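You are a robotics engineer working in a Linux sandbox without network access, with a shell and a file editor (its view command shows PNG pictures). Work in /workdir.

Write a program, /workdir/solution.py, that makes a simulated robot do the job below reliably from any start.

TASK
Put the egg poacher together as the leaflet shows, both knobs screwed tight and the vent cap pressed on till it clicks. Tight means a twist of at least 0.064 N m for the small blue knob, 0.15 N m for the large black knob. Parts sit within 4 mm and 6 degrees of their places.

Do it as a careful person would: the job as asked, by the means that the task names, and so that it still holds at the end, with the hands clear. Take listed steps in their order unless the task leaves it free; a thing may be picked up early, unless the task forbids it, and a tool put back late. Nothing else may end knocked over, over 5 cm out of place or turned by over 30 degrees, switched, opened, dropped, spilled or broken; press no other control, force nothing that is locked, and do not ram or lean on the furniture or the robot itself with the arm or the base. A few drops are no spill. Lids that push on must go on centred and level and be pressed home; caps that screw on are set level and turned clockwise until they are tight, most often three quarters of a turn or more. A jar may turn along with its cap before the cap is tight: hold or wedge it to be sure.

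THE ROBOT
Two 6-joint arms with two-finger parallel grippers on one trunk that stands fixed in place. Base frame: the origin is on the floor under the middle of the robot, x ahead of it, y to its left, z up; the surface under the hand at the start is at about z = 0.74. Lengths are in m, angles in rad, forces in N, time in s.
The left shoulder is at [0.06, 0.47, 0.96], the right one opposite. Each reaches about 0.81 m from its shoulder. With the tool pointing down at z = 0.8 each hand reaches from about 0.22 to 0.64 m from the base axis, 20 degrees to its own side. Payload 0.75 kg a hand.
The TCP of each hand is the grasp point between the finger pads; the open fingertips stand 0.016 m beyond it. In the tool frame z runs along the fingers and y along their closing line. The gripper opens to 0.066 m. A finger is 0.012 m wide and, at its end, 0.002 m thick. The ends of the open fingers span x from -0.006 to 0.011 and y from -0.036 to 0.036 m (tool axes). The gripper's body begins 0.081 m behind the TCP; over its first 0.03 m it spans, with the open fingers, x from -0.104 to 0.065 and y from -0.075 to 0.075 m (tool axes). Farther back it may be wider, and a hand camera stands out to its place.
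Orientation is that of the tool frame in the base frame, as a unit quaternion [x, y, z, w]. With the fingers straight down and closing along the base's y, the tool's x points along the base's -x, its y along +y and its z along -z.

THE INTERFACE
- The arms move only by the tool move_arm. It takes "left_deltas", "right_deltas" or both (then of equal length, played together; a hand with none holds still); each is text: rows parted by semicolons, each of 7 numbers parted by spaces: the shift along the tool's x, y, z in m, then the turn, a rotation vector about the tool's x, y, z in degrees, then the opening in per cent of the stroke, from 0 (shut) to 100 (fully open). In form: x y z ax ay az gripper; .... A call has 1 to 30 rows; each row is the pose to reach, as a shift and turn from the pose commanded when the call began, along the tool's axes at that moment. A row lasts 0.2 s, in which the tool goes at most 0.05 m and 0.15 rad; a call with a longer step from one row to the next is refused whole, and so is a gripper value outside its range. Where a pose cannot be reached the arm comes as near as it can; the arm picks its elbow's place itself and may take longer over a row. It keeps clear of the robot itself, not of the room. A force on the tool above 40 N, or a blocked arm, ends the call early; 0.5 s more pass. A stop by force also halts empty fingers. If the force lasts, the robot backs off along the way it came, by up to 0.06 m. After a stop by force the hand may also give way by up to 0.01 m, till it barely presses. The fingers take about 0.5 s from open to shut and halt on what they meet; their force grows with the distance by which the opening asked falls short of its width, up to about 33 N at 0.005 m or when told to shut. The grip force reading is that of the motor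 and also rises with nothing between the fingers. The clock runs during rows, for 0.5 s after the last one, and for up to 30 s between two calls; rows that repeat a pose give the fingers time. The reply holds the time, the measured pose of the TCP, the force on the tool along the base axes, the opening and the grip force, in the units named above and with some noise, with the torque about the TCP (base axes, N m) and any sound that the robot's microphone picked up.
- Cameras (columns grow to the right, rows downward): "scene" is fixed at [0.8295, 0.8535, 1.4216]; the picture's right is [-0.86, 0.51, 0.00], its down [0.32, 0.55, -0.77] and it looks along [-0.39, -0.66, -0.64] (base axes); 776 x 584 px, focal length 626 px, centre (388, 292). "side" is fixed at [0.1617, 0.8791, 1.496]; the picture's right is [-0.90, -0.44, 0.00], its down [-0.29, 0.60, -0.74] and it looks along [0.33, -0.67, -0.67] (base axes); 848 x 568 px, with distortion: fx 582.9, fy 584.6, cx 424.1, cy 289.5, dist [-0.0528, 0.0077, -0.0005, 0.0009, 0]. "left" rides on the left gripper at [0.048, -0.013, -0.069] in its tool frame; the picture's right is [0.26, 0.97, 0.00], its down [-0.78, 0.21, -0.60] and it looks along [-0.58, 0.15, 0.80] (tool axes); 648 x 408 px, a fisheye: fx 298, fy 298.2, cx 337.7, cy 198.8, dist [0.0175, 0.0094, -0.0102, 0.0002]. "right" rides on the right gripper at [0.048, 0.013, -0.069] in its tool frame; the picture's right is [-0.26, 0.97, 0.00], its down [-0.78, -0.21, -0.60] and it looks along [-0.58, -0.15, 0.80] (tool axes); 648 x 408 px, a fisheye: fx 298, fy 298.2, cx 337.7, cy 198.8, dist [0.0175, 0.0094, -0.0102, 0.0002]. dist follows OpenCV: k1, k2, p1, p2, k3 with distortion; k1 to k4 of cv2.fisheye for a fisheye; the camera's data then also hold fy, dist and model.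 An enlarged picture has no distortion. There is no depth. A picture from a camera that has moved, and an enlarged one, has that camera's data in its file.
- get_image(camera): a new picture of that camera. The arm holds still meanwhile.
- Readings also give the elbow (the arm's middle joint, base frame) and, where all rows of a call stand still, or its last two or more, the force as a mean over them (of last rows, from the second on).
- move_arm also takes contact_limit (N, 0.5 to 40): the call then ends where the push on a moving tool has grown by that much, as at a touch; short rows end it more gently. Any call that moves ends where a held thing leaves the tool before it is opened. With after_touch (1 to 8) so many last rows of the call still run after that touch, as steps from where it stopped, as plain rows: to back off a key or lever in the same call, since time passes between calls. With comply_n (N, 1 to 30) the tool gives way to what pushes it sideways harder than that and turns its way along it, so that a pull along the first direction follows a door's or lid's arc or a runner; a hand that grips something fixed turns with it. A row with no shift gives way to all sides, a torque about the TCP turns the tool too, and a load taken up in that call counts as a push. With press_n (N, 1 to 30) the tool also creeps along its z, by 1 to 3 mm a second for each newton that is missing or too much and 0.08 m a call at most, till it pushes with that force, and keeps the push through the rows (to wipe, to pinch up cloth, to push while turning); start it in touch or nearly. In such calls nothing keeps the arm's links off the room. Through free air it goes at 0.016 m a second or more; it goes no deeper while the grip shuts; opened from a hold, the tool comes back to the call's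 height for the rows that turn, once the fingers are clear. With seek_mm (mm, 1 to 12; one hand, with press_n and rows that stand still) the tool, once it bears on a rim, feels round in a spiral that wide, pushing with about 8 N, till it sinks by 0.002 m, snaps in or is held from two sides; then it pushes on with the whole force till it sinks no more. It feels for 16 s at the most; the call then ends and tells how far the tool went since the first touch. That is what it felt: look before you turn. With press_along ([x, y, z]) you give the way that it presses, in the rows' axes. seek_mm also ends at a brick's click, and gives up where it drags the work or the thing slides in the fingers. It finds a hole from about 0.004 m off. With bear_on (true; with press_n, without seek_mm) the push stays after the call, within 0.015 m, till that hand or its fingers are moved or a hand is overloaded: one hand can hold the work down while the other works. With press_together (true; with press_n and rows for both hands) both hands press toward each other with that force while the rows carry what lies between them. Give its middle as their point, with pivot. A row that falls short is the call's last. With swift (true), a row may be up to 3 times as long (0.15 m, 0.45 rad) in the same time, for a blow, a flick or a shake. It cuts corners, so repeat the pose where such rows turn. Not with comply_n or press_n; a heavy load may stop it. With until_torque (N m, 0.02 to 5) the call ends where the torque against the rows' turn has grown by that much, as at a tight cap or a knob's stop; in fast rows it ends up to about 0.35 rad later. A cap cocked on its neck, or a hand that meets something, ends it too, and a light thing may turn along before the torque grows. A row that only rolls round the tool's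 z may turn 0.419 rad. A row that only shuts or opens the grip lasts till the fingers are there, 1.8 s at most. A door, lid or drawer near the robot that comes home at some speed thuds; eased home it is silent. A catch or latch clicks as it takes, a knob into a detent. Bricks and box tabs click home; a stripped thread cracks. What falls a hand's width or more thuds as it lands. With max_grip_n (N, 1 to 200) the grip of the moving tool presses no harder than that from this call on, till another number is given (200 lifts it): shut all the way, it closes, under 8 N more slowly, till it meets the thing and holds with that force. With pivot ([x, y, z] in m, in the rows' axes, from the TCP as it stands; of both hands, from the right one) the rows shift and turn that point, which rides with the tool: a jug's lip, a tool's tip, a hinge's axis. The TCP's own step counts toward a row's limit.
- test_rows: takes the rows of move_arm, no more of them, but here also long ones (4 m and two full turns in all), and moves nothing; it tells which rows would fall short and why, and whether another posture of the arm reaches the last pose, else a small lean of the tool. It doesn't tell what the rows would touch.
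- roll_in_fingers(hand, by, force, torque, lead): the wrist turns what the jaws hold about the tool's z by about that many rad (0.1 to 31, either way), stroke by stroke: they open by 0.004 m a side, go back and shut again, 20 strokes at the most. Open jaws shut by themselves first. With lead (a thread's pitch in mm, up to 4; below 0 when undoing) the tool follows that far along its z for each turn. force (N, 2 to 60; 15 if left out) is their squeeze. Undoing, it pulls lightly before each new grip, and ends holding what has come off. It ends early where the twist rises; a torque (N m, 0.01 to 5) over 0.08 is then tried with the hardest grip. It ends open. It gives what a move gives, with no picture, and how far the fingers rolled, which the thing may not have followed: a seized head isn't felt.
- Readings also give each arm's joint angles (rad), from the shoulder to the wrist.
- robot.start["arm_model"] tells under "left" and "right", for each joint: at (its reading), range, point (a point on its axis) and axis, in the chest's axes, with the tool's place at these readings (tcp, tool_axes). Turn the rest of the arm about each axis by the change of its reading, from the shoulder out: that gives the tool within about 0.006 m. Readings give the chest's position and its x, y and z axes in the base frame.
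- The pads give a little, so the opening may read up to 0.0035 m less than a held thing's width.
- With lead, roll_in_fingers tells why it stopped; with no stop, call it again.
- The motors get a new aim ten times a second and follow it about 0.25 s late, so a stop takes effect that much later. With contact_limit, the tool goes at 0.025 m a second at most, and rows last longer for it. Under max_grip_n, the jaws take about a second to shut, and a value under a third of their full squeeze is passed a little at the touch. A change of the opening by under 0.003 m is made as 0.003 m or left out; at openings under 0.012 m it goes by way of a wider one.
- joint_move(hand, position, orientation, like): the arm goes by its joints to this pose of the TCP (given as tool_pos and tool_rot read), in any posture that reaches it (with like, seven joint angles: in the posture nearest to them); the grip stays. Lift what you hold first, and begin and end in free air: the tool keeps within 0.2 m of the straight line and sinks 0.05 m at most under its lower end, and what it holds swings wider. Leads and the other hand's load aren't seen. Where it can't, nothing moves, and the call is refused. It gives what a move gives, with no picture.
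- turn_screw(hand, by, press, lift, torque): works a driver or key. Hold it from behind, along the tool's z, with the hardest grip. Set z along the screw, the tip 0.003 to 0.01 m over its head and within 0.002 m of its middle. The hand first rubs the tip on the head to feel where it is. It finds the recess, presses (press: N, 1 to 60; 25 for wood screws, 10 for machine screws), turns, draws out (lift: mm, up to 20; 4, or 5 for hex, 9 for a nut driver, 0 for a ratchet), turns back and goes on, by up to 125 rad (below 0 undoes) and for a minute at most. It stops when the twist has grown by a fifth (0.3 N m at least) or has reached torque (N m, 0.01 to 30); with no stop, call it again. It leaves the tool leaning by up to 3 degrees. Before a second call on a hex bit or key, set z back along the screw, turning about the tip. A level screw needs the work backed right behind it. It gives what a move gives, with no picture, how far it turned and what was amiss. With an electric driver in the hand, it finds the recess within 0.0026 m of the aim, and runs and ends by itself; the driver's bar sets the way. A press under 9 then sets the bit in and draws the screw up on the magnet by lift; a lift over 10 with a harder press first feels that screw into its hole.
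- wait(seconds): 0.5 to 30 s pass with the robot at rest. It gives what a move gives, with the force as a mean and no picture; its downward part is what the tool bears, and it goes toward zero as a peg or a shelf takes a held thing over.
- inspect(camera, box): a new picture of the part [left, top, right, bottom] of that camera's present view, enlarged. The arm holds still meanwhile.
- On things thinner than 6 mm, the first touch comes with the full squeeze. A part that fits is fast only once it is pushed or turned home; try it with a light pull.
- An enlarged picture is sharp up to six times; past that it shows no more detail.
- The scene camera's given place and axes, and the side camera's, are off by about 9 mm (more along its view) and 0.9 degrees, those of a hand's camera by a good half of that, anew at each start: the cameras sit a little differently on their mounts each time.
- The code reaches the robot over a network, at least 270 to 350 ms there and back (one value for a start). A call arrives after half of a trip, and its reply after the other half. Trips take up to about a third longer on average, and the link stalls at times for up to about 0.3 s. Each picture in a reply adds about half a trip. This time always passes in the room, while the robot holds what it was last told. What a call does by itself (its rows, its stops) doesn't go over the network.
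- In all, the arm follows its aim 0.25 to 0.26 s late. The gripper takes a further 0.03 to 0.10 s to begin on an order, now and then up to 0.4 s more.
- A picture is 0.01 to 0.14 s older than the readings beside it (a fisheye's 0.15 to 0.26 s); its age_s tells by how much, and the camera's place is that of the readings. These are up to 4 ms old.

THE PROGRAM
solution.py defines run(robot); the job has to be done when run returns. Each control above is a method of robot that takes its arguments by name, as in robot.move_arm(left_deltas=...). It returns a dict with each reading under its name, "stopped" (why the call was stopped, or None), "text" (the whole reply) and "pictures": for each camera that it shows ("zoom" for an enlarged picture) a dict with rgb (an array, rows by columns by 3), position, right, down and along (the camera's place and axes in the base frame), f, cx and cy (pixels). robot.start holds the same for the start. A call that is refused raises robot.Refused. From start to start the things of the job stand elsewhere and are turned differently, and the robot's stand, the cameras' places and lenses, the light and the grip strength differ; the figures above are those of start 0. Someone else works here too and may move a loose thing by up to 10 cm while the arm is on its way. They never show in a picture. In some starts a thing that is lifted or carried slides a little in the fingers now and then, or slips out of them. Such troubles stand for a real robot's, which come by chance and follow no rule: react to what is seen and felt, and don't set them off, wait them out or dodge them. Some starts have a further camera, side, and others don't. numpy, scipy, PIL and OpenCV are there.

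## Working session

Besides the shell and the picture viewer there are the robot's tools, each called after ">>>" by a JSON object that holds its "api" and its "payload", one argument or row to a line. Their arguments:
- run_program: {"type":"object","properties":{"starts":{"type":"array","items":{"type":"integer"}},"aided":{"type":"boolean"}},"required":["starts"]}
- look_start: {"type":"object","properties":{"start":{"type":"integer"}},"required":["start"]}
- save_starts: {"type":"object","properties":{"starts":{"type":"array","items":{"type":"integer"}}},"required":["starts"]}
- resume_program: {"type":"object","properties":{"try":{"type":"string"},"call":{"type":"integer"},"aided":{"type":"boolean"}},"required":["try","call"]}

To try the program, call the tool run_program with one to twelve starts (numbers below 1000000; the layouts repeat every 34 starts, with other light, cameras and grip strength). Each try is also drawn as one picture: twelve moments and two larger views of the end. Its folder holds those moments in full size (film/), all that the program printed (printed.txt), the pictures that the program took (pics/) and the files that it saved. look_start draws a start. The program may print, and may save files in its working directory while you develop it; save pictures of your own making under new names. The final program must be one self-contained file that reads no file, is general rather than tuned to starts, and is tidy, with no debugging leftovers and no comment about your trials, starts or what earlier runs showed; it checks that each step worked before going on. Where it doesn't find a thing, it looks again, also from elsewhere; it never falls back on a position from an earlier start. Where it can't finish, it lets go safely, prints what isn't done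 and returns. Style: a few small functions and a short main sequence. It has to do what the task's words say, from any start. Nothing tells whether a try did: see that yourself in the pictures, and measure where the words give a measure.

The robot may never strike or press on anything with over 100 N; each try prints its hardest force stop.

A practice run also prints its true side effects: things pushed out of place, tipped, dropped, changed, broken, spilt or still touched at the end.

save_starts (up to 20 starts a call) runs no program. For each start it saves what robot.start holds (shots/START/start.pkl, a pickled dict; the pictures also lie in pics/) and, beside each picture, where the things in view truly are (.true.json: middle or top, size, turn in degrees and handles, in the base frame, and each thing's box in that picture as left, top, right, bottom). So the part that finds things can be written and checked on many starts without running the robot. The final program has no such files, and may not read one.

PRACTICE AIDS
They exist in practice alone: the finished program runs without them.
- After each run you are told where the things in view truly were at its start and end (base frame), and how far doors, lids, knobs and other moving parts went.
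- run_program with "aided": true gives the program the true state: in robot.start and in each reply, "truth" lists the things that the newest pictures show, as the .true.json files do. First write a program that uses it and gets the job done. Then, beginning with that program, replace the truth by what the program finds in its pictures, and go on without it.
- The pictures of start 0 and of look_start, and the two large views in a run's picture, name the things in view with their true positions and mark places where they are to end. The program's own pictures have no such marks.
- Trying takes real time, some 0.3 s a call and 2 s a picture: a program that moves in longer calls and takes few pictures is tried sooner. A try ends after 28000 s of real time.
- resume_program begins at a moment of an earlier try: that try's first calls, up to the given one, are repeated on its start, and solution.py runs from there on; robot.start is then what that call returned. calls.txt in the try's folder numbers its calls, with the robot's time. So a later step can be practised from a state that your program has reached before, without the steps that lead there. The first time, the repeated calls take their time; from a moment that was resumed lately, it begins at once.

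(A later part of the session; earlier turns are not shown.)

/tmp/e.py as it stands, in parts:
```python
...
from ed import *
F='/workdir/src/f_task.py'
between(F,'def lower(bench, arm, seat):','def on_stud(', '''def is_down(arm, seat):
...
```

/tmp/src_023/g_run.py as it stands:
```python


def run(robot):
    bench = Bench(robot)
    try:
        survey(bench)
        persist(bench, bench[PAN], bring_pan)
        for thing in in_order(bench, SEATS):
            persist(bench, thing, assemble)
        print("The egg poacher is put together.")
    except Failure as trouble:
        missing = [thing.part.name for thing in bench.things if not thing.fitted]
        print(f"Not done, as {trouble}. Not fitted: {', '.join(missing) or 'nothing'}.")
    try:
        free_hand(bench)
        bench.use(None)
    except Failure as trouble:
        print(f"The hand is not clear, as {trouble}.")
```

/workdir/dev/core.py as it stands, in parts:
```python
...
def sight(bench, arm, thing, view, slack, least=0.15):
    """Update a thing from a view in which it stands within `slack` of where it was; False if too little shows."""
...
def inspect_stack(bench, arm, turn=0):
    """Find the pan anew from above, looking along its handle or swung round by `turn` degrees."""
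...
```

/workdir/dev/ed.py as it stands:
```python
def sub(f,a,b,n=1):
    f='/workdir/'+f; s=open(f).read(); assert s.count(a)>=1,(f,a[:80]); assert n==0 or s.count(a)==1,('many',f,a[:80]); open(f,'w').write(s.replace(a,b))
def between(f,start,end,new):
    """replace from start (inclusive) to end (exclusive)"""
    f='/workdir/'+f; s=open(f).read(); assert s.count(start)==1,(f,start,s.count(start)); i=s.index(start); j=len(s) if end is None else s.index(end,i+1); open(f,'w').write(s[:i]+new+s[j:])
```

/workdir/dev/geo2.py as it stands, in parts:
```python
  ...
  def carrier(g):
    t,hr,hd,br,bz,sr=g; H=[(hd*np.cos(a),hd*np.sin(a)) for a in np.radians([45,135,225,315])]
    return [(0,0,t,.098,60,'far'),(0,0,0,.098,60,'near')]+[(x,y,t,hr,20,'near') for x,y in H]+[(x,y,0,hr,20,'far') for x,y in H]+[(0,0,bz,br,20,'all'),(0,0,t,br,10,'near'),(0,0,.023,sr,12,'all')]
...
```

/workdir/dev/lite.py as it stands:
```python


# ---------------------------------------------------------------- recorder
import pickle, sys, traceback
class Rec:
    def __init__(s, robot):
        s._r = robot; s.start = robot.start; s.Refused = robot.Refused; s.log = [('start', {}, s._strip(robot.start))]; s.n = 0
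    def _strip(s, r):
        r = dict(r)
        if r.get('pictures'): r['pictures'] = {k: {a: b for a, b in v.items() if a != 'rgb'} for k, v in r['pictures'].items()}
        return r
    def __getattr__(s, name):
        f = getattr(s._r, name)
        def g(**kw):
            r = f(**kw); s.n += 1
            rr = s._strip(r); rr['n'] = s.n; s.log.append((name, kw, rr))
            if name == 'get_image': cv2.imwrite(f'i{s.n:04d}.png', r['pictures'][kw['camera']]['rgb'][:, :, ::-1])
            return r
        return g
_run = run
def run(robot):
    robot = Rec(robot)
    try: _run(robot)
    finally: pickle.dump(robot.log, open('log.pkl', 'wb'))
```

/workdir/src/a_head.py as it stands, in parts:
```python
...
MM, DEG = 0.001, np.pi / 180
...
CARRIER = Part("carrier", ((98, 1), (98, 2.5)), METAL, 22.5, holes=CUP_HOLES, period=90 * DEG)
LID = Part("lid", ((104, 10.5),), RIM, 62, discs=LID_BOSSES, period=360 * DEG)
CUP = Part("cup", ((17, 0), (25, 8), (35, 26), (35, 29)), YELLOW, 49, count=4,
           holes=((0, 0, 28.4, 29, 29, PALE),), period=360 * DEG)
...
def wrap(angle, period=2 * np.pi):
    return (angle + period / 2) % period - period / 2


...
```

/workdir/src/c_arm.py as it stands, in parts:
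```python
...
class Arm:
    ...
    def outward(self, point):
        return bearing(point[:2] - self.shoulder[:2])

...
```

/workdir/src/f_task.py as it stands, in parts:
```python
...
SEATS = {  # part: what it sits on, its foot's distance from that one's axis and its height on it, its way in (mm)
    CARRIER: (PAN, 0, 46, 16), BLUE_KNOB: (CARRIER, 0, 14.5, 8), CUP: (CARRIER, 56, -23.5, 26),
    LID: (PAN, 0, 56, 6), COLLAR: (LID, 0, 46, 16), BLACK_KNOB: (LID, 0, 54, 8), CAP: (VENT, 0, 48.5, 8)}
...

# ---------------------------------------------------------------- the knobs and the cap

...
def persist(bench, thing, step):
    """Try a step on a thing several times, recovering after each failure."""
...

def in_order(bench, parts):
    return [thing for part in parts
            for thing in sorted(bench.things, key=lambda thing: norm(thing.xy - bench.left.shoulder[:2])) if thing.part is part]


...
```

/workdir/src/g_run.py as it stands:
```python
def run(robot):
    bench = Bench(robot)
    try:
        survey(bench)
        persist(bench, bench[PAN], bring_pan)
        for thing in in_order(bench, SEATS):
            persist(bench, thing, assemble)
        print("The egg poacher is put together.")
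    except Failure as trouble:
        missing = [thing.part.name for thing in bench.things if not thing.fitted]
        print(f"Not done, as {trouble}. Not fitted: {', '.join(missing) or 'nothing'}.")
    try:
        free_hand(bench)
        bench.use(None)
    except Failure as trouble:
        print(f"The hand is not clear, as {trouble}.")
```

```bash
cd /workdir; sed -i "s#F='/workdir/src/f_task.py'#F='src/f_task.py'#" /tmp/e.py; cat >> /tmp/e.py <<'E'
sub('src/g_run.py','''        for thing in in_order(bench, SEATS):
            persist(bench, thing, assemble)
''','''        for thing in in_order(bench, SEATS):
            if thing.part is LID:
                for cup in persist(bench, bench[CARRIER], turned_cups):
                    persist(bench, cup, assemble)
            persist(bench, thing, assemble)
''')
E
python3 /tmp/e.py; bash dev/build.sh src/g_run.py dev/lite.py; cat dev/smoke.py; cat dev/mockall.sh; cat dev/mock.py | head -80
```

```text
"""Run solution.py on a kinematic fake robot with the vision run for real a few times but its results faked."""
import sys,os,pickle,collections,time; sys.path.insert(0,'/workdir/dev')
import numpy as np, types
from layouts import layout
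S=types.ModuleType('S'); sys.modules['S']=S; exec(compile(open('/workdir/solution.py').read(),'solution.py','exec'),S.__dict__)
os.makedirs('/tmp/smoke',exist_ok=True); os.chdir('/tmp/smoke'); open('log.txt','w').close()
i=int(sys.argv[1]); start=pickle.load(open(f'/workdir/shots/{i}/start.pkl','rb'))
import glob; L=pickle.load(open(sorted(glob.glob(f'/workdir/runs/018_start{i}/log.pkl'))[0],'rb')); start['truth']=L[0][2]['truth']
P=dict(pan=S.PAN,carrier=S.CARRIER,lid=S.LID,cup=S.CUP,collar=S.COLLAR,blue=S.BLUE_KNOB,black=S.BLACK_KNOB,cap=S.CAP)
B=[]; _init=S.Bench.__init__
def init(s,r): _init(s,r); B.append(s)
S.Bench.__init__=init
class Robot:
    class Refused(Exception): pass
    def __init__(s): s.start=start; s.now={k:v for k,v in start.items() if k!='pictures'}; s.turns=0; s.bears=0; s.t=0
    def move_arm(s,**k):
        h='left' if 'left_deltas' in k else 'right'; a=getattr(B[0],h); rows=np.array([r.split() for r in k[h+'_deltas'].split(';')],float); assert len(rows)<=30 and (rows[:,6]>=0).all() and (rows[:,6]<=100.001).all()
        d=np.diff(np.vstack([np.zeros(7),rows]),axis=0); m=3 if k.get('swift') else 1; assert S.norm(d[:,:3]).max()<.05*m
        q=a.q; half=a.play(a.wanted[-1])/2
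        for c in a.wanted: c=2*c-a.holding(c)+a.sag+.003; q=c-np.clip(c-q,-half,half)
        if getattr(a,'stiff',0): q=np.r_[a.q[:5],q[5]]
        J=np.zeros(7); J[S.JOINTS]=q; w=rows[-1,6]/100*S.STROKE
        if w==0: w=0 if len(rows)==1 and getattr(s,'dropped',0) else S.GRIPS[a.load.part][1]*1e-3 if a.load else .036
        s.dropped=len(rows)==3 and rows[0,6]>0 and not rows[:,:6].any()
        s.t+=.2*len(rows)+.85; stop=None
        if 'until_torque' in k: s.turns+=1; stop='torque' if s.turns%10 in(9,0) else None
        s.now.update({h+'_joint angles':J,h+'_tool_pos':a.chain(q)[0][:3,3],h+'_opening':w,'stopped':stop,'text':'','heard':'snap' if a.stiff>22 else '','time_s':s.t}); return dict(s.now)
    def get_image(s,camera):
        a=getattr(B[0],camera); c=a.chain(a.q)[0]@a.stated_mount; p=dict(start['pictures'][camera]); p.update(position=c[:3,3],right=c[:3,0],down=c[:3,1],along=c[:3,2])
        return {'pictures':{camera:p},'truth':start['truth']}
    def wait(s,seconds): return dict(s.now)
_send=S.Arm.send
def send(a,commands,*x,**k): a.wanted=np.array(commands); return _send(a,commands,*x,**k)
S.Arm.send=send; _bear=S.Arm.bear
def bear(a,n): a.stiff=n; return _bear(a,n)
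S.Arm.bear=bear; S.Arm.stiff=0; _fo=S.Arm.follow
def follow(a,*x,**k): a.stiff=0; return _fo(a,*x,**k)
S.Arm.follow=follow
count=collections.Counter()
def fake(name,result,key=lambda *a,**k:0,times=1):
    real=getattr(S,name)
    def f(*a,**k):
        tag=(name,sys._getframe(1).f_code.co_name,key(*a,**k)); count[tag]+=1
        if count[tag]<=times: real(*a,**k)
        r=result(*a,**k)
        if name=='fit_edges' and hasattr(S,'remember'): S.remember(r)
        return r
    setattr(S,name,f)
true=lambda:[S.Thing(P[n],S.upright(c,S.TABLE,y)) for n,c,y in layout(i) if n in P]
mk=lambda pose:S.Fit(pose.copy(),np.eye(6)*1e-6,1,.8,.2)
fake('fit_edges',lambda v,m,g,*a,**k:mk(g),times=4)
fake('find',lambda v,part,box=S.AREA,height=S.TABLE,*a,**k:[mk(t.pose) for t in (B[0].things or true()) if t.part is part and (t.xy>box[0]).all() and (t.xy<box[1]).all()],lambda v,part,*a,**k:part.name)
fake('yaw_votes',lambda *a:np.zeros(len(S.YAWS)),lambda v,part,o:part.name)
fake('identify',lambda *a:true())
g=np.stack(np.meshgrid(*(np.arange(*s,.01) for s in S.AREA.T),indexing='ij'),-1).reshape(-1,2)
fake('map_table',lambda *a:(g,np.minimum(g[:,0]-.195,.72-g[:,0])))
fake('candidates',lambda v,part,box,h:[box.mean(0)]); fake('filling',lambda *a:1); R=np.random.default_rng(0); fake('end_vote',lambda v,part,pose:R.uniform(-1,1)+(3 if pose[2,2]>.9 and R.random()<.2 else 0))
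if len(sys.argv)>2: S.which=lambda r:int(sys.argv[2])
S.cv2=types.SimpleNamespace(**{**{k:getattr(S.cv2,k) for k in dir(S.cv2)},'imwrite':lambda *a:0})
t=time.time(); r=Robot(); S.run(r); print('smoke ended, robot time %.0f, cpu %.0f'%(r.t,time.time()-t))
cd /workdir; export OMP_NUM_THREADS=1; a=${1:-0}
timeout 400 python3 dev/mock.py $(seq $((a+17)) $((a+33))) > /tmp/m2.txt 2>&1 &
timeout 400 python3 dev/mock.py $(seq $a $((a+16))) > /tmp/m1.txt 2>&1; wait; cat /tmp/m1.txt /tmp/m2.txt | sed 's/>l:cup(1) //g; s/ looks//' | cut -c1-${2:-300}
"""Kinematic dry run of the planning on all layouts: python3 dev/mock.py [starts]"""
import sys,time,traceback; sys.path.insert(0,'/workdir/dev')
import core; from tv import *; import plot
N={v:k for k,v in P.items()}
class W: pass
def setup(i,jitter=0):
    b=Bench(Fake(i%34)); rng=np.random.default_rng(i); W.rows=0; W.calls=0; W.looks=0; W.log=[]; W.b=b; W.minclear=(1,'')
    b.things=[Thing(P[n],upright(c,TABLE,y)) for n,c,y in layout(i) if n in P]
    for part in LARGE+SMALL:
        if not any(t.part is part for t in b.things): b.things.append(Thing(part,upright((.3,-.6+.06*SMALL.index(part)),TABLE)))
    for k in range(jitter):
        t=b.things[rng.integers(len(b.things))]
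        for _ in range(50):
            old=t.pose; t.pose=upright(t.xy+heading(rng.uniform(0,7))[:2]*rng.uniform(.03,.1),TABLE,t.yaw)
            if gap(t.footprint,b.footprints(t))>.005 and t.xy[0]-t.part.radius>.2 and t.xy[0]+t.part.radius<(.72 if t.xy[1]>-.1 else .8) and min(norm(t.xy-a.shoulder[:2]) for a in b.arms)<max(.68,min(norm(old[:2,3]-a.shoulder[:2]) for a in b.arms)): break
            t.pose=old
    g=np.stack(np.meshgrid(*(np.arange(*s,.01) for s in AREA.T),indexing='ij'),-1).reshape(-1,2); ys=np.vstack([t.footprint for t in b.things])
    b.places=g; b.room=np.minimum.reduce([g[:,0]-.195,.72-g[:,0]+.08*(g[:,1]<-.15),(ys[:,1]+ys[:,2]).max()+.03-g[:,1],g[:,1]-(ys[:,1]-ys[:,2]).min()+.05])
    for a in b.arms: a.reading={'stopped':None,'text':'',a.name+'_opening':STROKE}; a.q=a.command=a.solve(overlook(a,*PARKING)); a.turned=0
    return b
def send(self,commands,opening=None,**o):
    assert len(commands)<=30; W.rows+=len(commands); W.calls+=1; self.asked=self.asked if opening is None else opening
    P_=[self.chain(c)[0] for c in [self.command]+list(commands)]
    for a,b in zip(P_,P_[1:]):
        t=twist_between(a,b); assert norm(t[:3])<.15 and norm(t[3:])<.45,t
        if self.load and self.load.part not in TWISTS and (norm(t[:3])>.048 or norm(t[3:])>.145): W.log.append('SWIFT%.3f/%.2f'%(norm(t[:3]),norm(t[3:])))
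    for c in commands:
        T=self.chain(c)[0]
        if self.load and (o.get('swift') or 0): W.log.append('SWIFT')
        if self.load and self.asked==0 and self.load.part is not PAN:
            pose=T@self.held
            for t in W.b.things:
                if t is not self.load and not t.fitted:
                    for x,y,r,top in t.footprint:
                        d=max(norm(pose[:2,3]-[x,y])-r-self.load.part.radius,pose[2,3]-top)
                        if d<W.minclear[0]: W.minclear=(d,f'{self.load.part.name} vs {t.part.name}')
    self.q=self.command=commands[-1].copy(); self.sag=np.zeros(6)
    self.reading={'stopped':None,'text':'click',self.name+'_opening':max(self.asked,GRIPS[self.load.part][1]*MM if self.load else 0)}
    if self.asked==0 and not self.load and W.b.things[-1].part is VENT: self.heard='snap'
    if 'until_torque' in o:
        self.turned+=1
        if self.turned%10 in(9,0): self.reading['stopped']='torque'
Arm.holding=lambda s,q:q; Arm.play=lambda s,q:np.zeros(6); Arm.send=send; Arm.bear=lambda s,n:s.send([s.command]*2); Thing.vote=lambda *a:None; core.close_on=lambda a,p:a.grip(0); core.on_stud=lambda *a:True
class V:
    def hide_part(s,*a): pass
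def look(s): W.looks+=1; return V()
Arm.look=look; 
def _sight(b,a,t,v,slack,least=0):
    if not t.fitted and slack>.004:
        v=View.__new__(View); v.lens=a.robot.start['pictures'][a.name]; v.camera=a.camera(a.q)[0]
        u=v.pixels(apply(t.pose,t.part.radius*heading(YAWS)+t.part.waist*UP)); s=((u[:,1]>4)&(u[:,1]<404)&(u[:,0]>4)&(u[:,0]<644)).mean()
        if s<(.9 if t.part in SMALL else .55): W.log.append('EDGE:%s%.2f/%d'%(N[t.part],s,slack*1000))
    return True
core.sight=_sight; core.measure_load=lambda a,v:v
_pd=core.put_down
def pd(b,a):
    t=a.load; o=t.xy; lean=np.degrees(np.arccos(-a.tool[2,2])); _pd(b,a); W.log.append('%s:%s(%d)%dcm'%(a.name[0],'rim' if t.part is CUP and a.held[2,3]<.045 else N[t.part],lean,100*norm(t.xy-o)))
core.put_down=pd
_of=core.offer
def of(b,a):
    l0=np.degrees(np.arccos(min(1,-a.tool[2,2]))); s=_of(b,a); lean=np.degrees(np.arccos(min(1,-a.tool[2,2])))
    if max(l0,lean)>4 or (a.name=='right')!=(a.load.part in(LID,COLLAR,BLACK_KNOB,CAP)): W.log.append('>%s:%s(%d/%d)'%(a.name[0],N[a.load.part],l0,lean))
    return s
core.offer=of
def pr(*a):
    tb=traceback.extract_tb(sys.exc_info()[2]); W.log.append('['+a[0][17:]+' @'+'>'.join(f.name for f in tb[1:])+']')
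core.print=pr
if __name__=='__main__':
    ims=[]
    for i in map(int,sys.argv[1:]) if sys.argv[1:] else range(34):
        b=setup(i,0 if i<34 else 3); t0=time.time(); im=plot.base(str(i))
        for t in b.things: plot.draw(im,N[t.part],t.xy,t.yaw,1)
        try:
            persist(b,b[PAN],bring_pan)
            for t in b.things: plot.draw(im,N[t.part],t.xy,t.yaw)
            W.log.append('|')
            for t in in_order(b,SEATS): persist(b,t,assemble)
        except Failure as e: W.log.append('FAIL '+str(e))
        except Exception as e: pr(' '*17+repr(e)[:80])
        print(i,' '.join(W.log),'| %ds %d looks cpu %.0f clear %.0f %s'%(W.rows*.2+W.calls*.85,W.looks,time.time()-t0,W.minclear[0]*1000,W.minclear[1]),flush=True); ims.append(im)
```

```bash
cd /workdir; grep -c "sight . cup slack 6 " runs/02[2-9]*/log.txt | grep -v ":0"; for r in $(grep -l "sight . cup slack 6 " runs/02[2-9]*/log.txt); do echo $r; grep -A9 "sight . cup slack 6 " $r | sed 's/  */ /g' | cut -c1-150 | head -12; done | head -70
```

```text
runs/022_start171/log.txt:1
runs/025_start206/log.txt:4
runs/025_start207/log.txt:6
runs/025_start209/log.txt:3
runs/027_start316/log.txt:1
runs/022_start171/log.txt
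[355] sight l cup slack 6 True m 0.86 s 1.00 err [-3.2 -1.5 -1.3] yaw -1 votes 2.93
[357] sight l cup slack 5 True m 0.63 s 1.00 err [-3.2 -1.6 -1. ] yaw -1 votes 3.44
[360] sight l cup slack 2 True m 0.54 s 0.82 err [-3.1 -1.5 -1. ] yaw -1 votes 3.94
[368] load l cup open 2.9 m 0.62/0.57/0.66/0.67 s 0.58 change [-0.3 1.1 -1.7 -0.4 0.3 0.2] err [-3. -1.8 -0.3] yaw -0
[368] PICKED left cup lean 1
[370] load l cup open 2.9 m 0.72/0.72/0.73/0.73 s 0.58 change [0.1 0. 0. 0.1 0.1 0. ] err [-3. -0.8 -0.6] yaw -0
[370] sight l pan slack 3 True m 0.75 s 0.38 err [-2.8 -1.4 1.2] yaw 0 votes 0.90
[370] sight l carrier slack 2 True m 0.58 s 0.30 err [-3.4 -1.6 0.9] yaw -0 votes 1.61
[375] load l cup open 2.9 m 0.67/0.68/0.67/0.68 s 0.58 change [ 0. -0. -0.1 0. 0. -0. ] err [-3.7 -1. -0.8] yaw -0
[375] sight l pan slack 3 True m 0.81 s 0.19 err [-2.7 -1.2 0.3] yaw 0 votes 0.90
runs/025_start206/log.txt
[267] sight l cup slack 6 True m 0.68 s 1.00 err [-1. 11.2 2.7] yaw -180 TILT 35 votes 0.00
[269] sight l cup slack 5 True m 0.62 s 0.99 err [-1.1 11.6 3.2] yaw -180 TILT 35 votes 0.00
[271] sight l cup slack 2 True m 0.23 s 0.79 err [-1. 11.6 5.7] yaw 179 TILT 31 votes 0.00
[279] load l cup open 8.2 m 0.17/0.19/0.31/0.58 s 0.63 change [-0.4 -1.8 1.3 5.9 -0.1 0.8] err [2.4 2.6 1.3] yaw 179 TILT 8
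[279] PICKED left cup lean 1
[281] load l cup open 8.2 m 0.65/0.66/0.76/0.77 s 0.68 change [-0. -0.7 1.1 0.9 0.2 -0.2] err [ 2.4 -1.3 0.2] yaw 179
[285] descended err [ 3. -1.8 0.4] yaw 179
[286] bear 2 err [ 3. -1.9 0.3] yaw 178
[287] released err [ 2.8 -1.2 0.4] yaw 179
[288] SET ASIDE cup [311. 209.2] err [ 3. -1.8 0.5] yaw 179
--
[340] sight l cup slack 6 True m 0.70 s 1.00 err [-6.9 6. 2.7] yaw -135 TILT 31 votes 0.00
runs/025_start207/log.txt
[261] sight l cup slack 6 True m 0.56 s 1.00 err [ 5.5 11.5 1.5] yaw 116 TILT 32 votes 0.00
[268] sight l cup slack 5 True m 0.51 s 0.99 err [ 5.2 11.8 2.1] yaw 116 TILT 32 votes 0.00
[271] sight l cup slack 2 True m 0.46 s 0.82 err [ 5.4 11.6 2.4] yaw 116 TILT 32 votes 0.00
[276] load l cup open 5.8 m 0.08/0.08/0.07/0.52 s 0.63 change [ 0.4 10.7 2.8 -13.3 2.1 5.4] err [ 4.7 11.1 2.7] yaw 111 TILT 30
[276] PICKED left cup lean 0
[280] load l cup open 5.8 m 0.62/0.62/0.60/0.57 s 0.63 change [ 0.1 0.1 0.3 -0.1 0. -0. ] err [-4.8 3.5 -0.1] yaw 116
[284] descended err [-3.8 2.8 -0.6] yaw 116
[285] bear 2 err [-3.5 2.7 -0.7] yaw 116
[286] released err [-4.4 4.1 -2. ] yaw 116
[287] SET ASIDE cup [443.2 189.8] err [-4.8 0.8 0.5] yaw 115
--
[330] sight l cup slack 6 True m 0.83 s 1.00 err [-3.6 3.1 -2.3] yaw -0 votes 2.15
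runs/025_start209/log.txt
[313] sight l cup slack 6 True m 0.78 s 1.00 err [ 5.4 -4.4 3.2] yaw 63 TILT 31 votes 0.00
[315] sight l cup slack 5 True m 0.72 s 0.95 err [ 4.9 -4.5 3.1] yaw 63 TILT 31 votes 0.00
[318] sight l cup slack 2 True m 0.72 s 0.76 err [ 4.7 -4.3 3.4] yaw 63 TILT 31 votes 0.00
[325] load l cup open 6.6 m 0.24/0.16/0.27/0.76 s 0.67 change [ 0.1 7. 3.8 -8.7 1.7 -1.5] err [ 3. -3.6 2.1] yaw 63 TILT 25
[325] PICKED left cup lean 1
[327] load l cup open 6.6 m 0.78/0.78/0.78/0.78 s 0.64 change [-0. -0. -0.2 0.1 -0. 0. ] err [-7.2 -0.3 -0. ] yaw 60
[331] descended err [-6.3 -0.7 -0.4] yaw 60
[332] bear 2 err [-6.3 -0.9 -0.8] yaw 60
[333] released err [-6.3 -0.8 0.3] yaw 60
[334] SET ASIDE cup [382.7 198.3] err [-6.3 -0.7 0.5] yaw 60
--
[413] sight l cup slack 6 True m 0.55 s 1.00 err [-22.4 -5.7 6.8] yaw -81 TILT 44 votes 0.00
runs/027_start316/log.txt
[312] sight l cup slack 6 True m 0.80 s 1.00 at [273.8 71.9 22.3] yaw 141 votes 1.60
[314] sight l cup slack 5 True m 0.77 s 1.00 at [274.4 72.1 22.7] yaw 141 votes 2.04
[316] sight l cup slack 2 True m 0.64 s 0.83 at [274.1 72.2 23. ] yaw 141 votes 2.55
[321] closed left cup op 2.9 tool [248.7 87.9 78.1] lean 0
[323] load l cup open 2.9 m 0.67/0.67/0.72/0.72 s 0.62 change [-0.8 0.2 -0.2 0.1 0.1 0.2] at [275.1 70.9 39.8] yaw 140
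[323] PICKED left cup lean 1
[325] load l cup open 2.9 m 0.80/0.81/0.83/0.83 s 0.62 change [-0. 0.1 0.4 0.2 0.1 0. ] at [275.3 72.9 74.6] yaw 139
[325] sight l pan slack 3 True m 0.90 s 0.56 at [318.2 34.6 1.2] yaw -86 votes 1.42
[325] sight l carrier slack 2 True m 0.56 s 0.54 at [317.9 35.2 46.3] yaw 5 votes 9.52
[330] load l cup open 2.9 m 0.73/0.74/0.75/0.76 s 0.62 change [-0. 0. 0.2 0. 0. 0. ] at [276.3 72.1 58.8] yaw 140
```

```bash
cd /workdir; cat > /tmp/e.py <<'E'
import sys; sys.path.insert(0,'/workdir/dev')
from ed import *
F='src/f_task.py'
between(F,'def turned_cups(bench, carrier):','# ---------------------------------------------------------------- the knobs and the cap', '')
sub(F,'''def in_order(bench, parts):''','''def turned_cups(bench, carrier):
    """The cups in the carrier whose tabs don't point outward."""
    cups = [thing for thing in bench.stack if thing.part is CUP]
    for turn in (90, 0):
        view = inspect_stack(bench, bench.busy, turn)
        for cup in cups:
            sight(bench, bench.busy, cup, view, 2 * MM)
    return [cup for cup in cups if abs(wrap(cup.yaw - carrier.yaw - 45 * DEG, CARRIER.period)) > 4.5 * DEG]


def straighten_cups(bench):
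    for cup in persist(bench, bench[CARRIER], turned_cups):
        cup.fitted = False
        persist(bench, cup, assemble)


def in_order(bench, parts):''')
sub('src/g_run.py','''                for cup in persist(bench, bench[CARRIER], turned_cups):
                    persist(bench, cup, assemble)
''','''                straighten_cups(bench)
''')
E
python3 /tmp/e.py; bash dev/build.sh src/g_run.py dev/lite.py; export OMP_NUM_THREADS=1; for i in 1 10 23 27; do python3 dev/smoke.py $i | tail -3; done; ls runs/029*/state_lid*.pkl
```

```text
The egg poacher is put together.
smoke ended, robot time 915, cpu 53
The egg poacher is put together.
smoke ended, robot time 911, cpu 46
The egg poacher is put together.
smoke ended, robot time 1003, cpu 58
The egg poacher is put together.
smoke ended, robot time 996, cpu 40
runs/029_start307/state_lid8.pkl
runs/029_start352/state_lid8.pkl
runs/029_start353/state_lid8.pkl
runs/029_start356/state_lid8.pkl
runs/029_start357/state_lid8.pkl
runs/029_start358/state_lid8.pkl
```

```bash
cd /workdir; while pgrep -f dev/replay.py >/dev/null; do sleep 5; done; export OMP_NUM_THREADS=1; (python3 /tmp/t13.py 0 runs/029_* & python3 /tmp/t13.py 1 runs/029_* ; wait) 2>&1 | sort | tail -30
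```

```text
029_start307   1/  1= 1.3(1.8)   1/  1= 1.0(2.5)   3/ -2= 0.1(0.9)   1/  2= 1.3(1.8) ring 0.6 pan -0.0
029_start310   2/  3= 2.4(2.5)   2/  1= 1.9(0.9)  -3/  2=-0.0(1.3)   3/  4= 4.0(1.7) ring 2.4 pan 1.9
029_start312  -1/ -3=-1.8(0.9)   1/ -0= 0.1(1.8)  -1/ -1=-0.8(1.7)  -0/  1= 0.3(2.5) ring 0.2 pan -3.1
029_start352   0/  1= 0.4(0.8)  -5/ -0=-2.3(0.7)   1/  1= 0.7(1.7)  -1/ -0=-0.4(2.4) ring 0.5 pan 0.0
029_start353  -1/ -1=-0.7(1.6)  -1/ -0=-0.8(2.4)  -7/ -1=-3.6(0.3)   0/  0= 0.2(0.9) ring -1.1 pan -2.4
029_start354   0/ -0= 0.0(1.7)  -1/ -1=-1.0(2.4)  -2/ -1=-1.9(0.8)   1/  0= 1.1(0.7) ring -0.4 pan -1.2
029_start355  -0/ -1=-0.8(2.4)  -1/  1=-0.4(1.0)   0/ -1=-0.3(1.7)   0/  1= 0.7(0.7) ring 0.6 pan -0.1
029_start356   0/  0= 0.3(0.9)  -0/ -0=-0.2(2.5)  -0/  1= 0.6(1.7)   1/  1= 0.8(1.7) ring 0.8 pan 2.0
029_start357  -1/ -2=-1.0(1.7)   0/  0= 0.3(1.9)  -0/  0=-0.0(2.5)   2/ -2= 0.4(0.9) ring 1.4 pan -0.7
029_start358   2/  1= 1.8(0.9)  -0/  1= 0.2(2.5)  -1/ -0=-0.5(1.7)   0/  1= 0.3(1.7) ring 1.4 pan 0.8
029_start359   0/  1= 0.7(2.5)  -1/  1= 0.5(1.6)  -5/  0=-2.6(1.1)   1/ -1= 0.3(0.7) ring 0.7 pan 2.4
029_start360  -0/ -1=-0.4(0.9)  -3/ -0=-1.9(1.7)  -2/  0=-0.5(2.5)   0/ -1=-0.2(1.8) ring -0.6 pan 0.8
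```

>>> {"api": "run_program", "payload": {
  "starts": [361,362,363,364,365,366,367,368,369,370,371,372]
}}

```text
start 361: the program ran to its end; ended at 1523 s after 797 calls; force stops 2, the hardest at 43 N; side effects: none; picture: runs/030_start361/film.png
truly, at the start (base frame, m): poacher pan middle [0.56, -0.276, 0.771], turned -32.0 degrees; cup carrier middle [0.515, 0.025, 0.751], turned -70.0 degrees; yellow poaching cup middle [0.323, 0.124, 0.764], turned -179.0 degrees; yellow poaching cup middle [0.459, 0.294, 0.764], turned -124.0 degrees; yellow poaching cup middle [0.728, 0.255, 0.764], turned -90.0 degrees; yellow poaching cup middle [0.665, -0.068, 0.764], turned -176.0 degrees; glass poacher lid middle [0.522, -0.445, 0.771], turned -150.0 degrees; black heat collar middle [0.387, -0.654, 0.744], turned -82.0 degrees; small blue knob middle [0.394, 0.182, 0.75], turned 86.0 degrees; large black knob middle [0.704, -0.697, 0.754], turned -36.0 degrees; red vent cap middle [0.257, -0.423, 0.748], turned -136.0 degrees
truly, at the end (base frame, m): poacher pan middle [0.374, -0.024, 0.771], turned -33.0 degrees; cup carrier middle [0.314, 0.015, 0.797], turned -122.0 degrees; yellow poaching cup middle [0.302, 0.068, 0.787], turned 104.0 degrees; yellow poaching cup middle [0.368, 0.027, 0.787], turned 14.0 degrees; yellow poaching cup middle [0.26, 0.003, 0.787], turned -169.0 degrees; yellow poaching cup middle [0.325, -0.04, 0.787], turned -77.0 degrees; glass poacher lid middle [0.315, 0.013, 0.827], turned -37.0 degrees; black heat collar middle [0.315, 0.014, 0.846], turned 14.0 degrees; small blue knob middle [0.314, 0.015, 0.812], turned -151.0 degrees; large black knob middle [0.315, 0.013, 0.865], turned -169.0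 degrees; red vent cap middle [0.36, -0.02, 0.852], turned -1.0 degrees
Trying again, as the cup is not in the hand.
Trying again, as the cup is not in the hand.
The egg poacher is put together.

start 362: the program ran to its end; ended at 1216 s after 592 calls; force stops 0; side effects: none; picture: runs/030_start362/film.png
truly, at the start (base frame, m): poacher pan middle [0.496, 0.023, 0.771], turned -41.0 degrees; cup carrier middle [0.515, 0.325, 0.751], turned -70.0 degrees; yellow poaching cup middle [0.305, 0.513, 0.764], turned 136.0 degrees; yellow poaching cup middle [0.494, 0.565, 0.764], turned -112.0 degrees; yellow poaching cup middle [0.777, 0.525, 0.764], turned -125.0 degrees; yellow poaching cup middle [0.656, 0.246, 0.764], turned 166.0 degrees; glass poacher lid middle [0.53, -0.153, 0.771], turned -138.0 degrees; black heat collar middle [0.237, -0.156, 0.744], turned -80.0 degrees; small blue knob middle [0.347, 0.318, 0.75], turned -30.0 degrees; large black knob middle [0.476, -0.335, 0.754], turned -89.0 degrees; red vent cap middle [0.575, -0.342, 0.748], turned 57.0 degrees
truly, at the end (base frame, m): poacher pan middle [0.387, 0.015, 0.771], turned -20.0 degrees; cup carrier middle [0.32, 0.039, 0.797], turned -112.0 degrees; yellow poaching cup middle [0.371, 0.06, 0.787], turned 24.0 degrees; yellow poaching cup middle [0.298, 0.089, 0.787], turned 114.0 degrees; yellow poaching cup middle [0.27, 0.017, 0.787], turned -156.0 degrees; yellow poaching cup middle [0.342, -0.012, 0.787], turned -66.0 degrees; glass poacher lid middle [0.321, 0.038, 0.827], turned -20.0 degrees; black heat collar middle [0.321, 0.038, 0.846], turned 39.0 degrees; small blue knob middle [0.32, 0.039, 0.812], turned 86.0 degrees; large black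 knob middle [0.321, 0.038, 0.865], turned 107.0 degrees; red vent cap middle [0.373, 0.018, 0.852], turned -153.0 degrees
The egg poacher is put together.

start 363: the program ran to its end; ended at 1278 s after 662 calls; force stops 0; side effects: none; picture: runs/030_start363/film.png
truly, at the start (base frame, m): poacher pan middle [0.628, -0.227, 0.771], turned -40.0 degrees; cup carrier middle [0.574, 0.076, 0.751], turned -73.0 degrees; yellow poaching cup middle [0.45, 0.303, 0.764], turned -77.0 degrees; yellow poaching cup middle [0.291, -0.028, 0.764], turned 4.0 degrees; yellow poaching cup middle [0.329, 0.134, 0.764], turned -42.0 degrees; yellow poaching cup middle [0.674, 0.28, 0.764], turned -100.0 degrees; glass poacher lid middle [0.657, -0.425, 0.771], turned -141.0 degrees; black heat collar middle [0.558, -0.661, 0.744], turned 124.0 degrees; small blue knob middle [0.33, -0.163, 0.75], turned 152.0 degrees; large black knob middle [0.702, -0.615, 0.754], turned 31.0 degrees; red vent cap middle [0.38, -0.505, 0.748], turned -9.0 degrees
truly, at the end (base frame, m): poacher pan middle [0.363, -0.026, 0.771], turned -40.0 degrees; cup carrier middle [0.309, 0.021, 0.797], turned -129.0 degrees; yellow poaching cup middle [0.364, 0.027, 0.787], turned 7.0 degrees; yellow poaching cup middle [0.315, -0.034, 0.787], turned -83.0 degrees; yellow poaching cup middle [0.303, 0.075, 0.787], turned 100.0 degrees; yellow poaching cup middle [0.255, 0.015, 0.787], turned -171.0 degrees; glass poacher lid middle [0.308, 0.019, 0.827], turned -39.0 degrees; black heat collar middle [0.308, 0.018, 0.846], turned -142.0 degrees; small blue knob middle [0.309, 0.021, 0.812], turned -26.0 degrees; large black knob middle [0.308, 0.019, 0.865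], turned 35.0 degrees; red vent cap middle [0.352, -0.017, 0.852], turned 125.0 degrees
The egg poacher is put together.

start 364: the program ran to its end; ended at 1204 s after 593 calls; force stops 0; side effects: none; picture: runs/030_start364/film.png
truly, at the start (base frame, m): poacher pan middle [0.56, -0.077, 0.771], turned -30.0 degrees; cup carrier middle [0.515, 0.225, 0.751], turned -70.0 degrees; yellow poaching cup middle [0.345, 0.37, 0.764], turned -161.0 degrees; yellow poaching cup middle [0.56, 0.534, 0.764], turned -155.0 degrees; yellow poaching cup middle [0.67, 0.439, 0.764], turned 21.0 degrees; yellow poaching cup middle [0.664, 0.121, 0.764], turned 180.0 degrees; glass poacher lid middle [0.445, -0.246, 0.771], turned -112.0 degrees; black heat collar middle [0.417, -0.429, 0.744], turned 85.0 degrees; small blue knob middle [0.351, 0.165, 0.75], turned 16.0 degrees; large black knob middle [0.514, -0.458, 0.754], turned -53.0 degrees; red vent cap middle [0.598, -0.437, 0.748], turned 84.0 degrees
truly, at the end (base frame, m): poacher pan middle [0.382, -0.005, 0.771], turned -27.0 degrees; cup carrier middle [0.32, 0.027, 0.797], turned -120.0 degrees; yellow poaching cup middle [0.306, 0.08, 0.787], turned 107.0 degrees; yellow poaching cup middle [0.373, 0.041, 0.787], turned 12.0 degrees; yellow poaching cup middle [0.334, -0.026, 0.787], turned -76.0 degrees; yellow poaching cup middle [0.267, 0.013, 0.787], turned -164.0 degrees; glass poacher lid middle [0.318, 0.027, 0.827], turned -26.0 degrees; black heat collar middle [0.318, 0.028, 0.846], turned 137.0 degrees; small blue knob middle [0.32, 0.027, 0.812], turned -97.0 degrees; large black knob middle [0.318, 0.027, 0.865], turned 151.0 degrees; red vent cap middle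 [0.368, 0.003, 0.852], turned -128.0 degrees
The egg poacher is put together.

start 365: the program ran to its end; ended at 1343 s after 680 calls; force stops 0; side effects: none; picture: runs/030_start365/film.png
truly, at the start (base frame, m): poacher pan middle [0.578, -0.059, 0.771], turned -34.0 degrees; cup carrier middle [0.44, 0.212, 0.751], turned -88.0 degrees; yellow poaching cup middle [0.291, 0.401, 0.764], turned 89.0 degrees; yellow poaching cup middle [0.387, 0.459, 0.764], turned 73.0 degrees; yellow poaching cup middle [0.699, 0.428, 0.764], turned 95.0 degrees; yellow poaching cup middle [0.604, 0.124, 0.764], turned 178.0 degrees; glass poacher lid middle [0.61, -0.286, 0.771], turned -112.0 degrees; black heat collar middle [0.405, -0.292, 0.744], turned 179.0 degrees; small blue knob middle [0.325, 0.041, 0.75], turned -7.0 degrees; large black knob middle [0.533, -0.466, 0.754], turned 30.0 degrees; red vent cap middle [0.377, -0.472, 0.748], turned 14.0 degrees
truly, at the end (base frame, m): poacher pan middle [0.393, -0.004, 0.771], turned -25.0 degrees; cup carrier middle [0.328, 0.026, 0.797], turned -115.0 degrees; yellow poaching cup middle [0.38, 0.045, 0.787], turned 19.0 degrees; yellow poaching cup middle [0.31, 0.078, 0.787], turned 111.0 degrees; yellow poaching cup middle [0.347, -0.025, 0.787], turned -70.0 degrees; yellow poaching cup middle [0.277, 0.008, 0.787], turned -163.0 degrees; glass poacher lid middle [0.33, 0.025, 0.827], turned -26.0 degrees; black heat collar middle [0.33, 0.025, 0.846], turned -148.0 degrees; small blue knob middle [0.328, 0.026, 0.812], turned 149.0 degrees; large black knob middle [0.33, 0.025, 0.865], turned -112.0 degrees; red vent cap middle [0.381, 0.0, 0.852], turned 169.0 degrees
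Trying again, as the pan is not as it was.
Trying again, as the seat of the cup is out of reach.
The egg poacher is put together.

start 366: the program ran to its end; ended at 864 s after 439 calls; force stops 0; side effects: none; picture: runs/030_start366/film.png
truly, at the start (base frame, m): poacher pan middle [0.578, -0.16, 0.771], turned -34.0 degrees; cup carrier middle [0.526, 0.12, 0.751], turned -71.0 degrees; yellow poaching cup middle [0.328, 0.101, 0.764], turned -113.0 degrees; yellow poaching cup middle [0.49, 0.304, 0.764], turned -176.0 degrees; yellow poaching cup middle [0.694, 0.344, 0.764], turned -68.0 degrees; yellow poaching cup middle [0.645, 0.015, 0.764], turned 180.0 degrees; glass poacher lid middle [0.415, -0.292, 0.771], turned -130.0 degrees; black heat collar middle [0.421, -0.614, 0.744], turned 154.0 degrees; small blue knob middle [0.273, -0.088, 0.75], turned 139.0 degrees; large black knob middle [0.439, -0.509, 0.754], turned 89.0 degrees; red vent cap middle [0.694, -0.412, 0.748], turned -146.0 degrees
truly, at the end (base frame, m): poacher pan middle [0.378, -0.013, 0.771], turned -34.0 degrees; cup carrier middle [0.319, 0.026, 0.797], turned -124.0 degrees; yellow poaching cup middle [0.309, 0.081, 0.788], turned 101.0 degrees; yellow poaching cup middle [0.375, 0.037, 0.788], turned 12.0 degrees; yellow poaching cup middle [0.265, 0.016, 0.788], turned -168.0 degrees; yellow poaching cup middle [0.311, 0.303, 0.764], turned -130.0 degrees; glass poacher lid middle [0.415, -0.292, 0.771], turned -130.0 degrees; black heat collar middle [0.421, -0.614, 0.744], turned 154.0 degrees; small blue knob middle [0.319, 0.026, 0.812], turned 134.0 degrees; large black knob middle [0.439, -0.509, 0.754], turned 89.0 degrees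; red vent cap middle [0.694, -0.412, 0.748], turned -146.0 degrees
Trying again, as a move was refused (row 1 steps farther than a row can; nothing moved).
Trying again, as a move was refused (row 1 steps farther than a row can; nothing moved).
Trying again, as a move was refused (row 1 steps farther than a row can; nothing moved).
Trying again, as a move was refused (row 1 steps farther than a row can; nothing moved).
Trying again, as a move was refused (row 1 steps farther than a row can; nothing moved).
Trying again, as a move was refused (row 1 steps farther than a row can; nothing moved).
Trying again, as a move was refused (row 1 steps farther than a row can; nothing moved).
Trying again, as a move was refused (row 1 steps farther than a row can; nothing moved).
Not done, as the cup could not be handled. Not fitted: black knob, collar, cup, lid, vent cap.
The hand is not clear, as a move was refused (row 1 steps farther than a row can; nothing moved).

start 367: the program ran to its end; ended at 1309 s after 642 calls; force stops 0; side effects: none; picture: runs/030_start367/film.png
truly, at the start (base frame, m): poacher pan middle [0.578, -0.19, 0.771], turned -27.0 degrees; cup carrier middle [0.509, 0.127, 0.751], turned -70.0 degrees; yellow poaching cup middle [0.303, 0.022, 0.764], turned -76.0 degrees; yellow poaching cup middle [0.441, 0.37, 0.764], turned -40.0 degrees; yellow poaching cup middle [0.619, 0.358, 0.764], turned 45.0 degrees; yellow poaching cup middle [0.652, 0.037, 0.764], turned 176.0 degrees; glass poacher lid middle [0.483, -0.364, 0.771], turned -122.0 degrees; black heat collar middle [0.426, -0.562, 0.744], turned 139.0 degrees; small blue knob middle [0.307, -0.164, 0.75], turned -26.0 degrees; large black knob middle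 [0.762, -0.51, 0.754], turned -164.0 degrees; red vent cap middle [0.684, -0.405, 0.748], turned -75.0 degrees
truly, at the end (base frame, m): poacher pan middle [0.381, -0.01, 0.771], turned -26.0 degrees; cup carrier middle [0.318, 0.021, 0.797], turned -116.0 degrees; yellow poaching cup middle [0.3, 0.073, 0.787], turned 109.0 degrees; yellow poaching cup middle [0.37, 0.04, 0.787], turned 19.0 degrees; yellow poaching cup middle [0.336, -0.031, 0.787], turned -70.0 degrees; yellow poaching cup middle [0.266, 0.002, 0.787], turned -161.0 degrees; glass poacher lid middle [0.318, 0.021, 0.827], turned -22.0 degrees; black heat collar middle [0.318, 0.02, 0.846], turned -130.0 degrees; small blue knob middle [0.318, 0.021, 0.812], turned 144.0 degrees; large black knob middle [0.318, 0.021, 0.865], turned 39.0 degrees; red vent cap middle [0.37, -0.001, 0.852], turned 74.0 degrees
The egg poacher is put together.

start 368: the program ran to its end; ended at 1136 s after 563 calls; force stops 0; side effects: none; picture: runs/030_start368/film.png
truly, at the start (base frame, m): poacher pan middle [0.578, -0.06, 0.771], turned -34.0 degrees; cup carrier middle [0.451, 0.26, 0.751], turned -78.0 degrees; yellow poaching cup middle [0.347, 0.451, 0.764], turned 11.0 degrees; yellow poaching cup middle [0.624, 0.483, 0.764], turned 89.0 degrees; yellow poaching cup middle [0.632, 0.32, 0.764], turned -156.0 degrees; yellow poaching cup middle [0.63, 0.175, 0.764], turned -173.0 degrees; glass poacher lid middle [0.454, -0.275, 0.771], turned -133.0 degrees; black heat collar middle [0.487, -0.484, 0.744], turned -141.0 degrees; small blue knob middle [0.293, -0.043, 0.75], turned -138.0 degrees; large black knob middle [0.607, -0.471, 0.754], turned -104.0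 degrees; red vent cap middle [0.63, -0.389, 0.748], turned -124.0 degrees
truly, at the end (base frame, m): poacher pan middle [0.381, -0.01, 0.771], turned -27.0 degrees; cup carrier middle [0.319, 0.023, 0.797], turned -118.0 degrees; yellow poaching cup middle [0.302, 0.075, 0.787], turned 108.0 degrees; yellow poaching cup middle [0.371, 0.039, 0.787], turned 18.0 degrees; yellow poaching cup middle [0.266, 0.007, 0.787], turned -162.0 degrees; yellow poaching cup middle [0.335, -0.029, 0.787], turned -74.0 degrees; glass poacher lid middle [0.319, 0.024, 0.827], turned -28.0 degrees; black heat collar middle [0.319, 0.024, 0.846], turned -81.0 degrees; small blue knob middle [0.319, 0.023, 0.812], turned 26.0 degrees; large black knob middle [0.319, 0.024, 0.865], turned -132.0 degrees; red vent cap middle [0.369, -0.002, 0.852], turned 18.0 degrees
The egg poacher is put together.

start 369: the program ran to its end; ended at 1298 s after 636 calls; force stops 0; side effects: none; picture: runs/030_start369/film.png
truly, at the start (base frame, m): poacher pan middle [0.578, -0.159, 0.771], turned -34.0 degrees; cup carrier middle [0.408, 0.178, 0.751], turned -53.0 degrees; yellow poaching cup middle [0.509, 0.421, 0.764], turned -119.0 degrees; yellow poaching cup middle [0.676, 0.376, 0.764], turned -22.0 degrees; yellow poaching cup middle [0.666, 0.216, 0.764], turned 166.0 degrees; yellow poaching cup middle [0.635, 0.059, 0.764], turned -155.0 degrees; glass poacher lid middle [0.531, -0.361, 0.771], turned -118.0 degrees; black heat collar middle [0.578, -0.553, 0.744], turned 85.0 degrees; small blue knob middle [0.307, -0.127, 0.75], turned -43.0 degrees; large black knob middle [0.294, -0.393, 0.754], turned 73.0 degrees; red vent cap middle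 [0.408, -0.657, 0.748], turned 167.0 degrees
truly, at the end (base frame, m): poacher pan middle [0.38, -0.008, 0.771], turned -33.0 degrees; cup carrier middle [0.321, 0.029, 0.797], turned -34.0 degrees; yellow poaching cup middle [0.311, 0.083, 0.787], turned 99.0 degrees; yellow poaching cup middle [0.376, 0.039, 0.787], turned 11.0 degrees; yellow poaching cup middle [0.267, 0.019, 0.787], turned -168.0 degrees; yellow poaching cup middle [0.331, -0.025, 0.787], turned -80.0 degrees; glass poacher lid middle [0.323, 0.029, 0.827], turned -33.0 degrees; small blue knob middle [0.321, 0.029, 0.812], turned 121.0 degrees; large black knob middle [0.323, 0.029, 0.865], turned -96.0 degrees; red vent cap middle [0.369, -0.002, 0.852], turned -17.0 degrees
The egg poacher is put together.

start 370: the program ran to its end; ended at 1413 s after 707 calls; force stops 0; side effects: none; picture: runs/030_start370/film.png
truly, at the start (base frame, m): poacher pan middle [0.578, -0.16, 0.771], turned -34.0 degrees; cup carrier middle [0.444, 0.15, 0.751], turned -60.0 degrees; yellow poaching cup middle [0.417, 0.424, 0.764], turned -120.0 degrees; yellow poaching cup middle [0.592, 0.393, 0.764], turned 94.0 degrees; yellow poaching cup middle [0.694, 0.337, 0.764], turned -176.0 degrees; yellow poaching cup middle [0.652, 0.032, 0.764], turned 174.0 degrees; glass poacher lid middle [0.543, -0.382, 0.771], turned -120.0 degrees; black heat collar middle [0.32, -0.196, 0.744], turned 57.0 degrees; small blue knob middle [0.315, -0.075, 0.75], turned -172.0 degrees; large black knob middle [0.65, -0.6, 0.754], turned 128.0 degrees; red vent cap middle [0.721, -0.419, 0.748], turned 45.0 degrees
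truly, at the end (base frame, m): poacher pan middle [0.367, -0.021, 0.771], turned -29.0 degrees; cup carrier middle [0.306, 0.014, 0.797], turned -121.0 degrees; yellow poaching cup middle [0.293, 0.067, 0.787], turned 104.0 degrees; yellow poaching cup middle [0.359, 0.028, 0.787], turned 14.0 degrees; yellow poaching cup middle [0.252, 0.0, 0.787], turned -164.0 degrees; yellow poaching cup middle [0.319, -0.039, 0.787], turned -76.0 degrees; glass poacher lid middle [0.304, 0.012, 0.827], turned -30.0 degrees; black heat collar middle [0.304, 0.012, 0.846], turned 80.0 degrees; small blue knob middle [0.306, 0.014, 0.812], turned 7.0 degrees; large black knob middle [0.304, 0.012, 0.865], turned -6.0 degrees; red vent cap middle [0.353, -0.016, 0.852], turned -172.0 degrees
Trying again, as the cup is not in the hand.
Trying again, as the cup is out of reach now.
The egg poacher is put together.

start 371: the program ran to its end; ended at 1266 s after 635 calls; force stops 0; side effects: none; picture: runs/030_start371/film.png
truly, at the start (base frame, m): poacher pan middle [0.628, -0.11, 0.771], turned -34.0 degrees; cup carrier middle [0.554, 0.198, 0.751], turned -78.0 degrees; yellow poaching cup middle [0.747, 0.396, 0.764], turned 164.0 degrees; yellow poaching cup middle [0.414, 0.406, 0.764], turned 59.0 degrees; yellow poaching cup middle [0.542, 0.412, 0.764], turned 79.0 degrees; yellow poaching cup middle [0.703, 0.111, 0.764], turned -179.0 degrees; glass poacher lid middle [0.611, -0.272, 0.771], turned -145.0 degrees; black heat collar middle [0.366, -0.171, 0.744], turned -58.0 degrees; small blue knob middle [0.291, 0.086, 0.75], turned 37.0 degrees; large black knob middle [0.666, -0.486, 0.754], turned -143.0 degrees; red vent cap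 middle [0.323, -0.33, 0.748], turned 177.0 degrees
truly, at the end (base frame, m): poacher pan middle [0.378, -0.008, 0.771], turned -30.0 degrees; cup carrier middle [0.318, 0.028, 0.797], turned -119.0 degrees; yellow poaching cup middle [0.333, -0.025, 0.787], turned -73.0 degrees; yellow poaching cup middle [0.302, 0.081, 0.787], turned 106.0 degrees; yellow poaching cup middle [0.37, 0.044, 0.787], turned 17.0 degrees; yellow poaching cup middle [0.264, 0.012, 0.787], turned -164.0 degrees; glass poacher lid middle [0.317, 0.027, 0.827], turned -26.0 degrees; black heat collar middle [0.317, 0.028, 0.846], turned -37.0 degrees; small blue knob middle [0.318, 0.028, 0.812], turned -160.0 degrees; large black knob middle [0.317, 0.027, 0.865], turned 49.0 degrees; red vent cap middle [0.368, 0.003, 0.852], turned -56.0 degrees
Trying again, as the lid is not in the hand.
The egg poacher is put together.

start 372: the program ran to its end; ended at 1171 s after 585 calls; force stops 0; side effects: none; picture: runs/030_start372/film.png
truly, at the start (base frame, m): poacher pan middle [0.578, 0.04, 0.771], turned -34.0 degrees; cup carrier middle [0.515, 0.325, 0.751], turned -70.0 degrees; yellow poaching cup middle [0.497, 0.558, 0.764], turned -8.0 degrees; yellow poaching cup middle [0.685, 0.592, 0.764], turned -132.0 degrees; yellow poaching cup middle [0.638, 0.45, 0.764], turned 158.0 degrees; yellow poaching cup middle [0.656, 0.225, 0.764], turned 174.0 degrees; glass poacher lid middle [0.47, -0.159, 0.771], turned -131.0 degrees; black heat collar middle [0.663, -0.397, 0.744], turned -82.0 degrees; small blue knob middle [0.313, 0.173, 0.75], turned -36.0 degrees; large black knob middle [0.399, -0.36, 0.754], turned 153.0 degrees; red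 vent cap middle [0.492, -0.436, 0.748], turned 141.0 degrees
truly, at the end (base frame, m): poacher pan middle [0.394, 0.0, 0.771], turned -25.0 degrees; cup carrier middle [0.33, 0.029, 0.797], turned -117.0 degrees; yellow poaching cup middle [0.382, 0.046, 0.787], turned 20.0 degrees; yellow poaching cup middle [0.348, -0.023, 0.787], turned -72.0 degrees; yellow poaching cup middle [0.313, 0.082, 0.787], turned 109.0 degrees; yellow poaching cup middle [0.278, 0.013, 0.787], turned -163.0 degrees; glass poacher lid middle [0.332, 0.03, 0.827], turned -25.0 degrees; black heat collar middle [0.332, 0.031, 0.846], turned 103.0 degrees; small blue knob middle [0.33, 0.029, 0.812], turned 138.0 degrees; large black knob middle [0.332, 0.03, 0.865], turned -20.0 degrees; red vent cap middle [0.382, 0.007, 0.852], turned -62.0 degrees
The egg poacher is put together.
```

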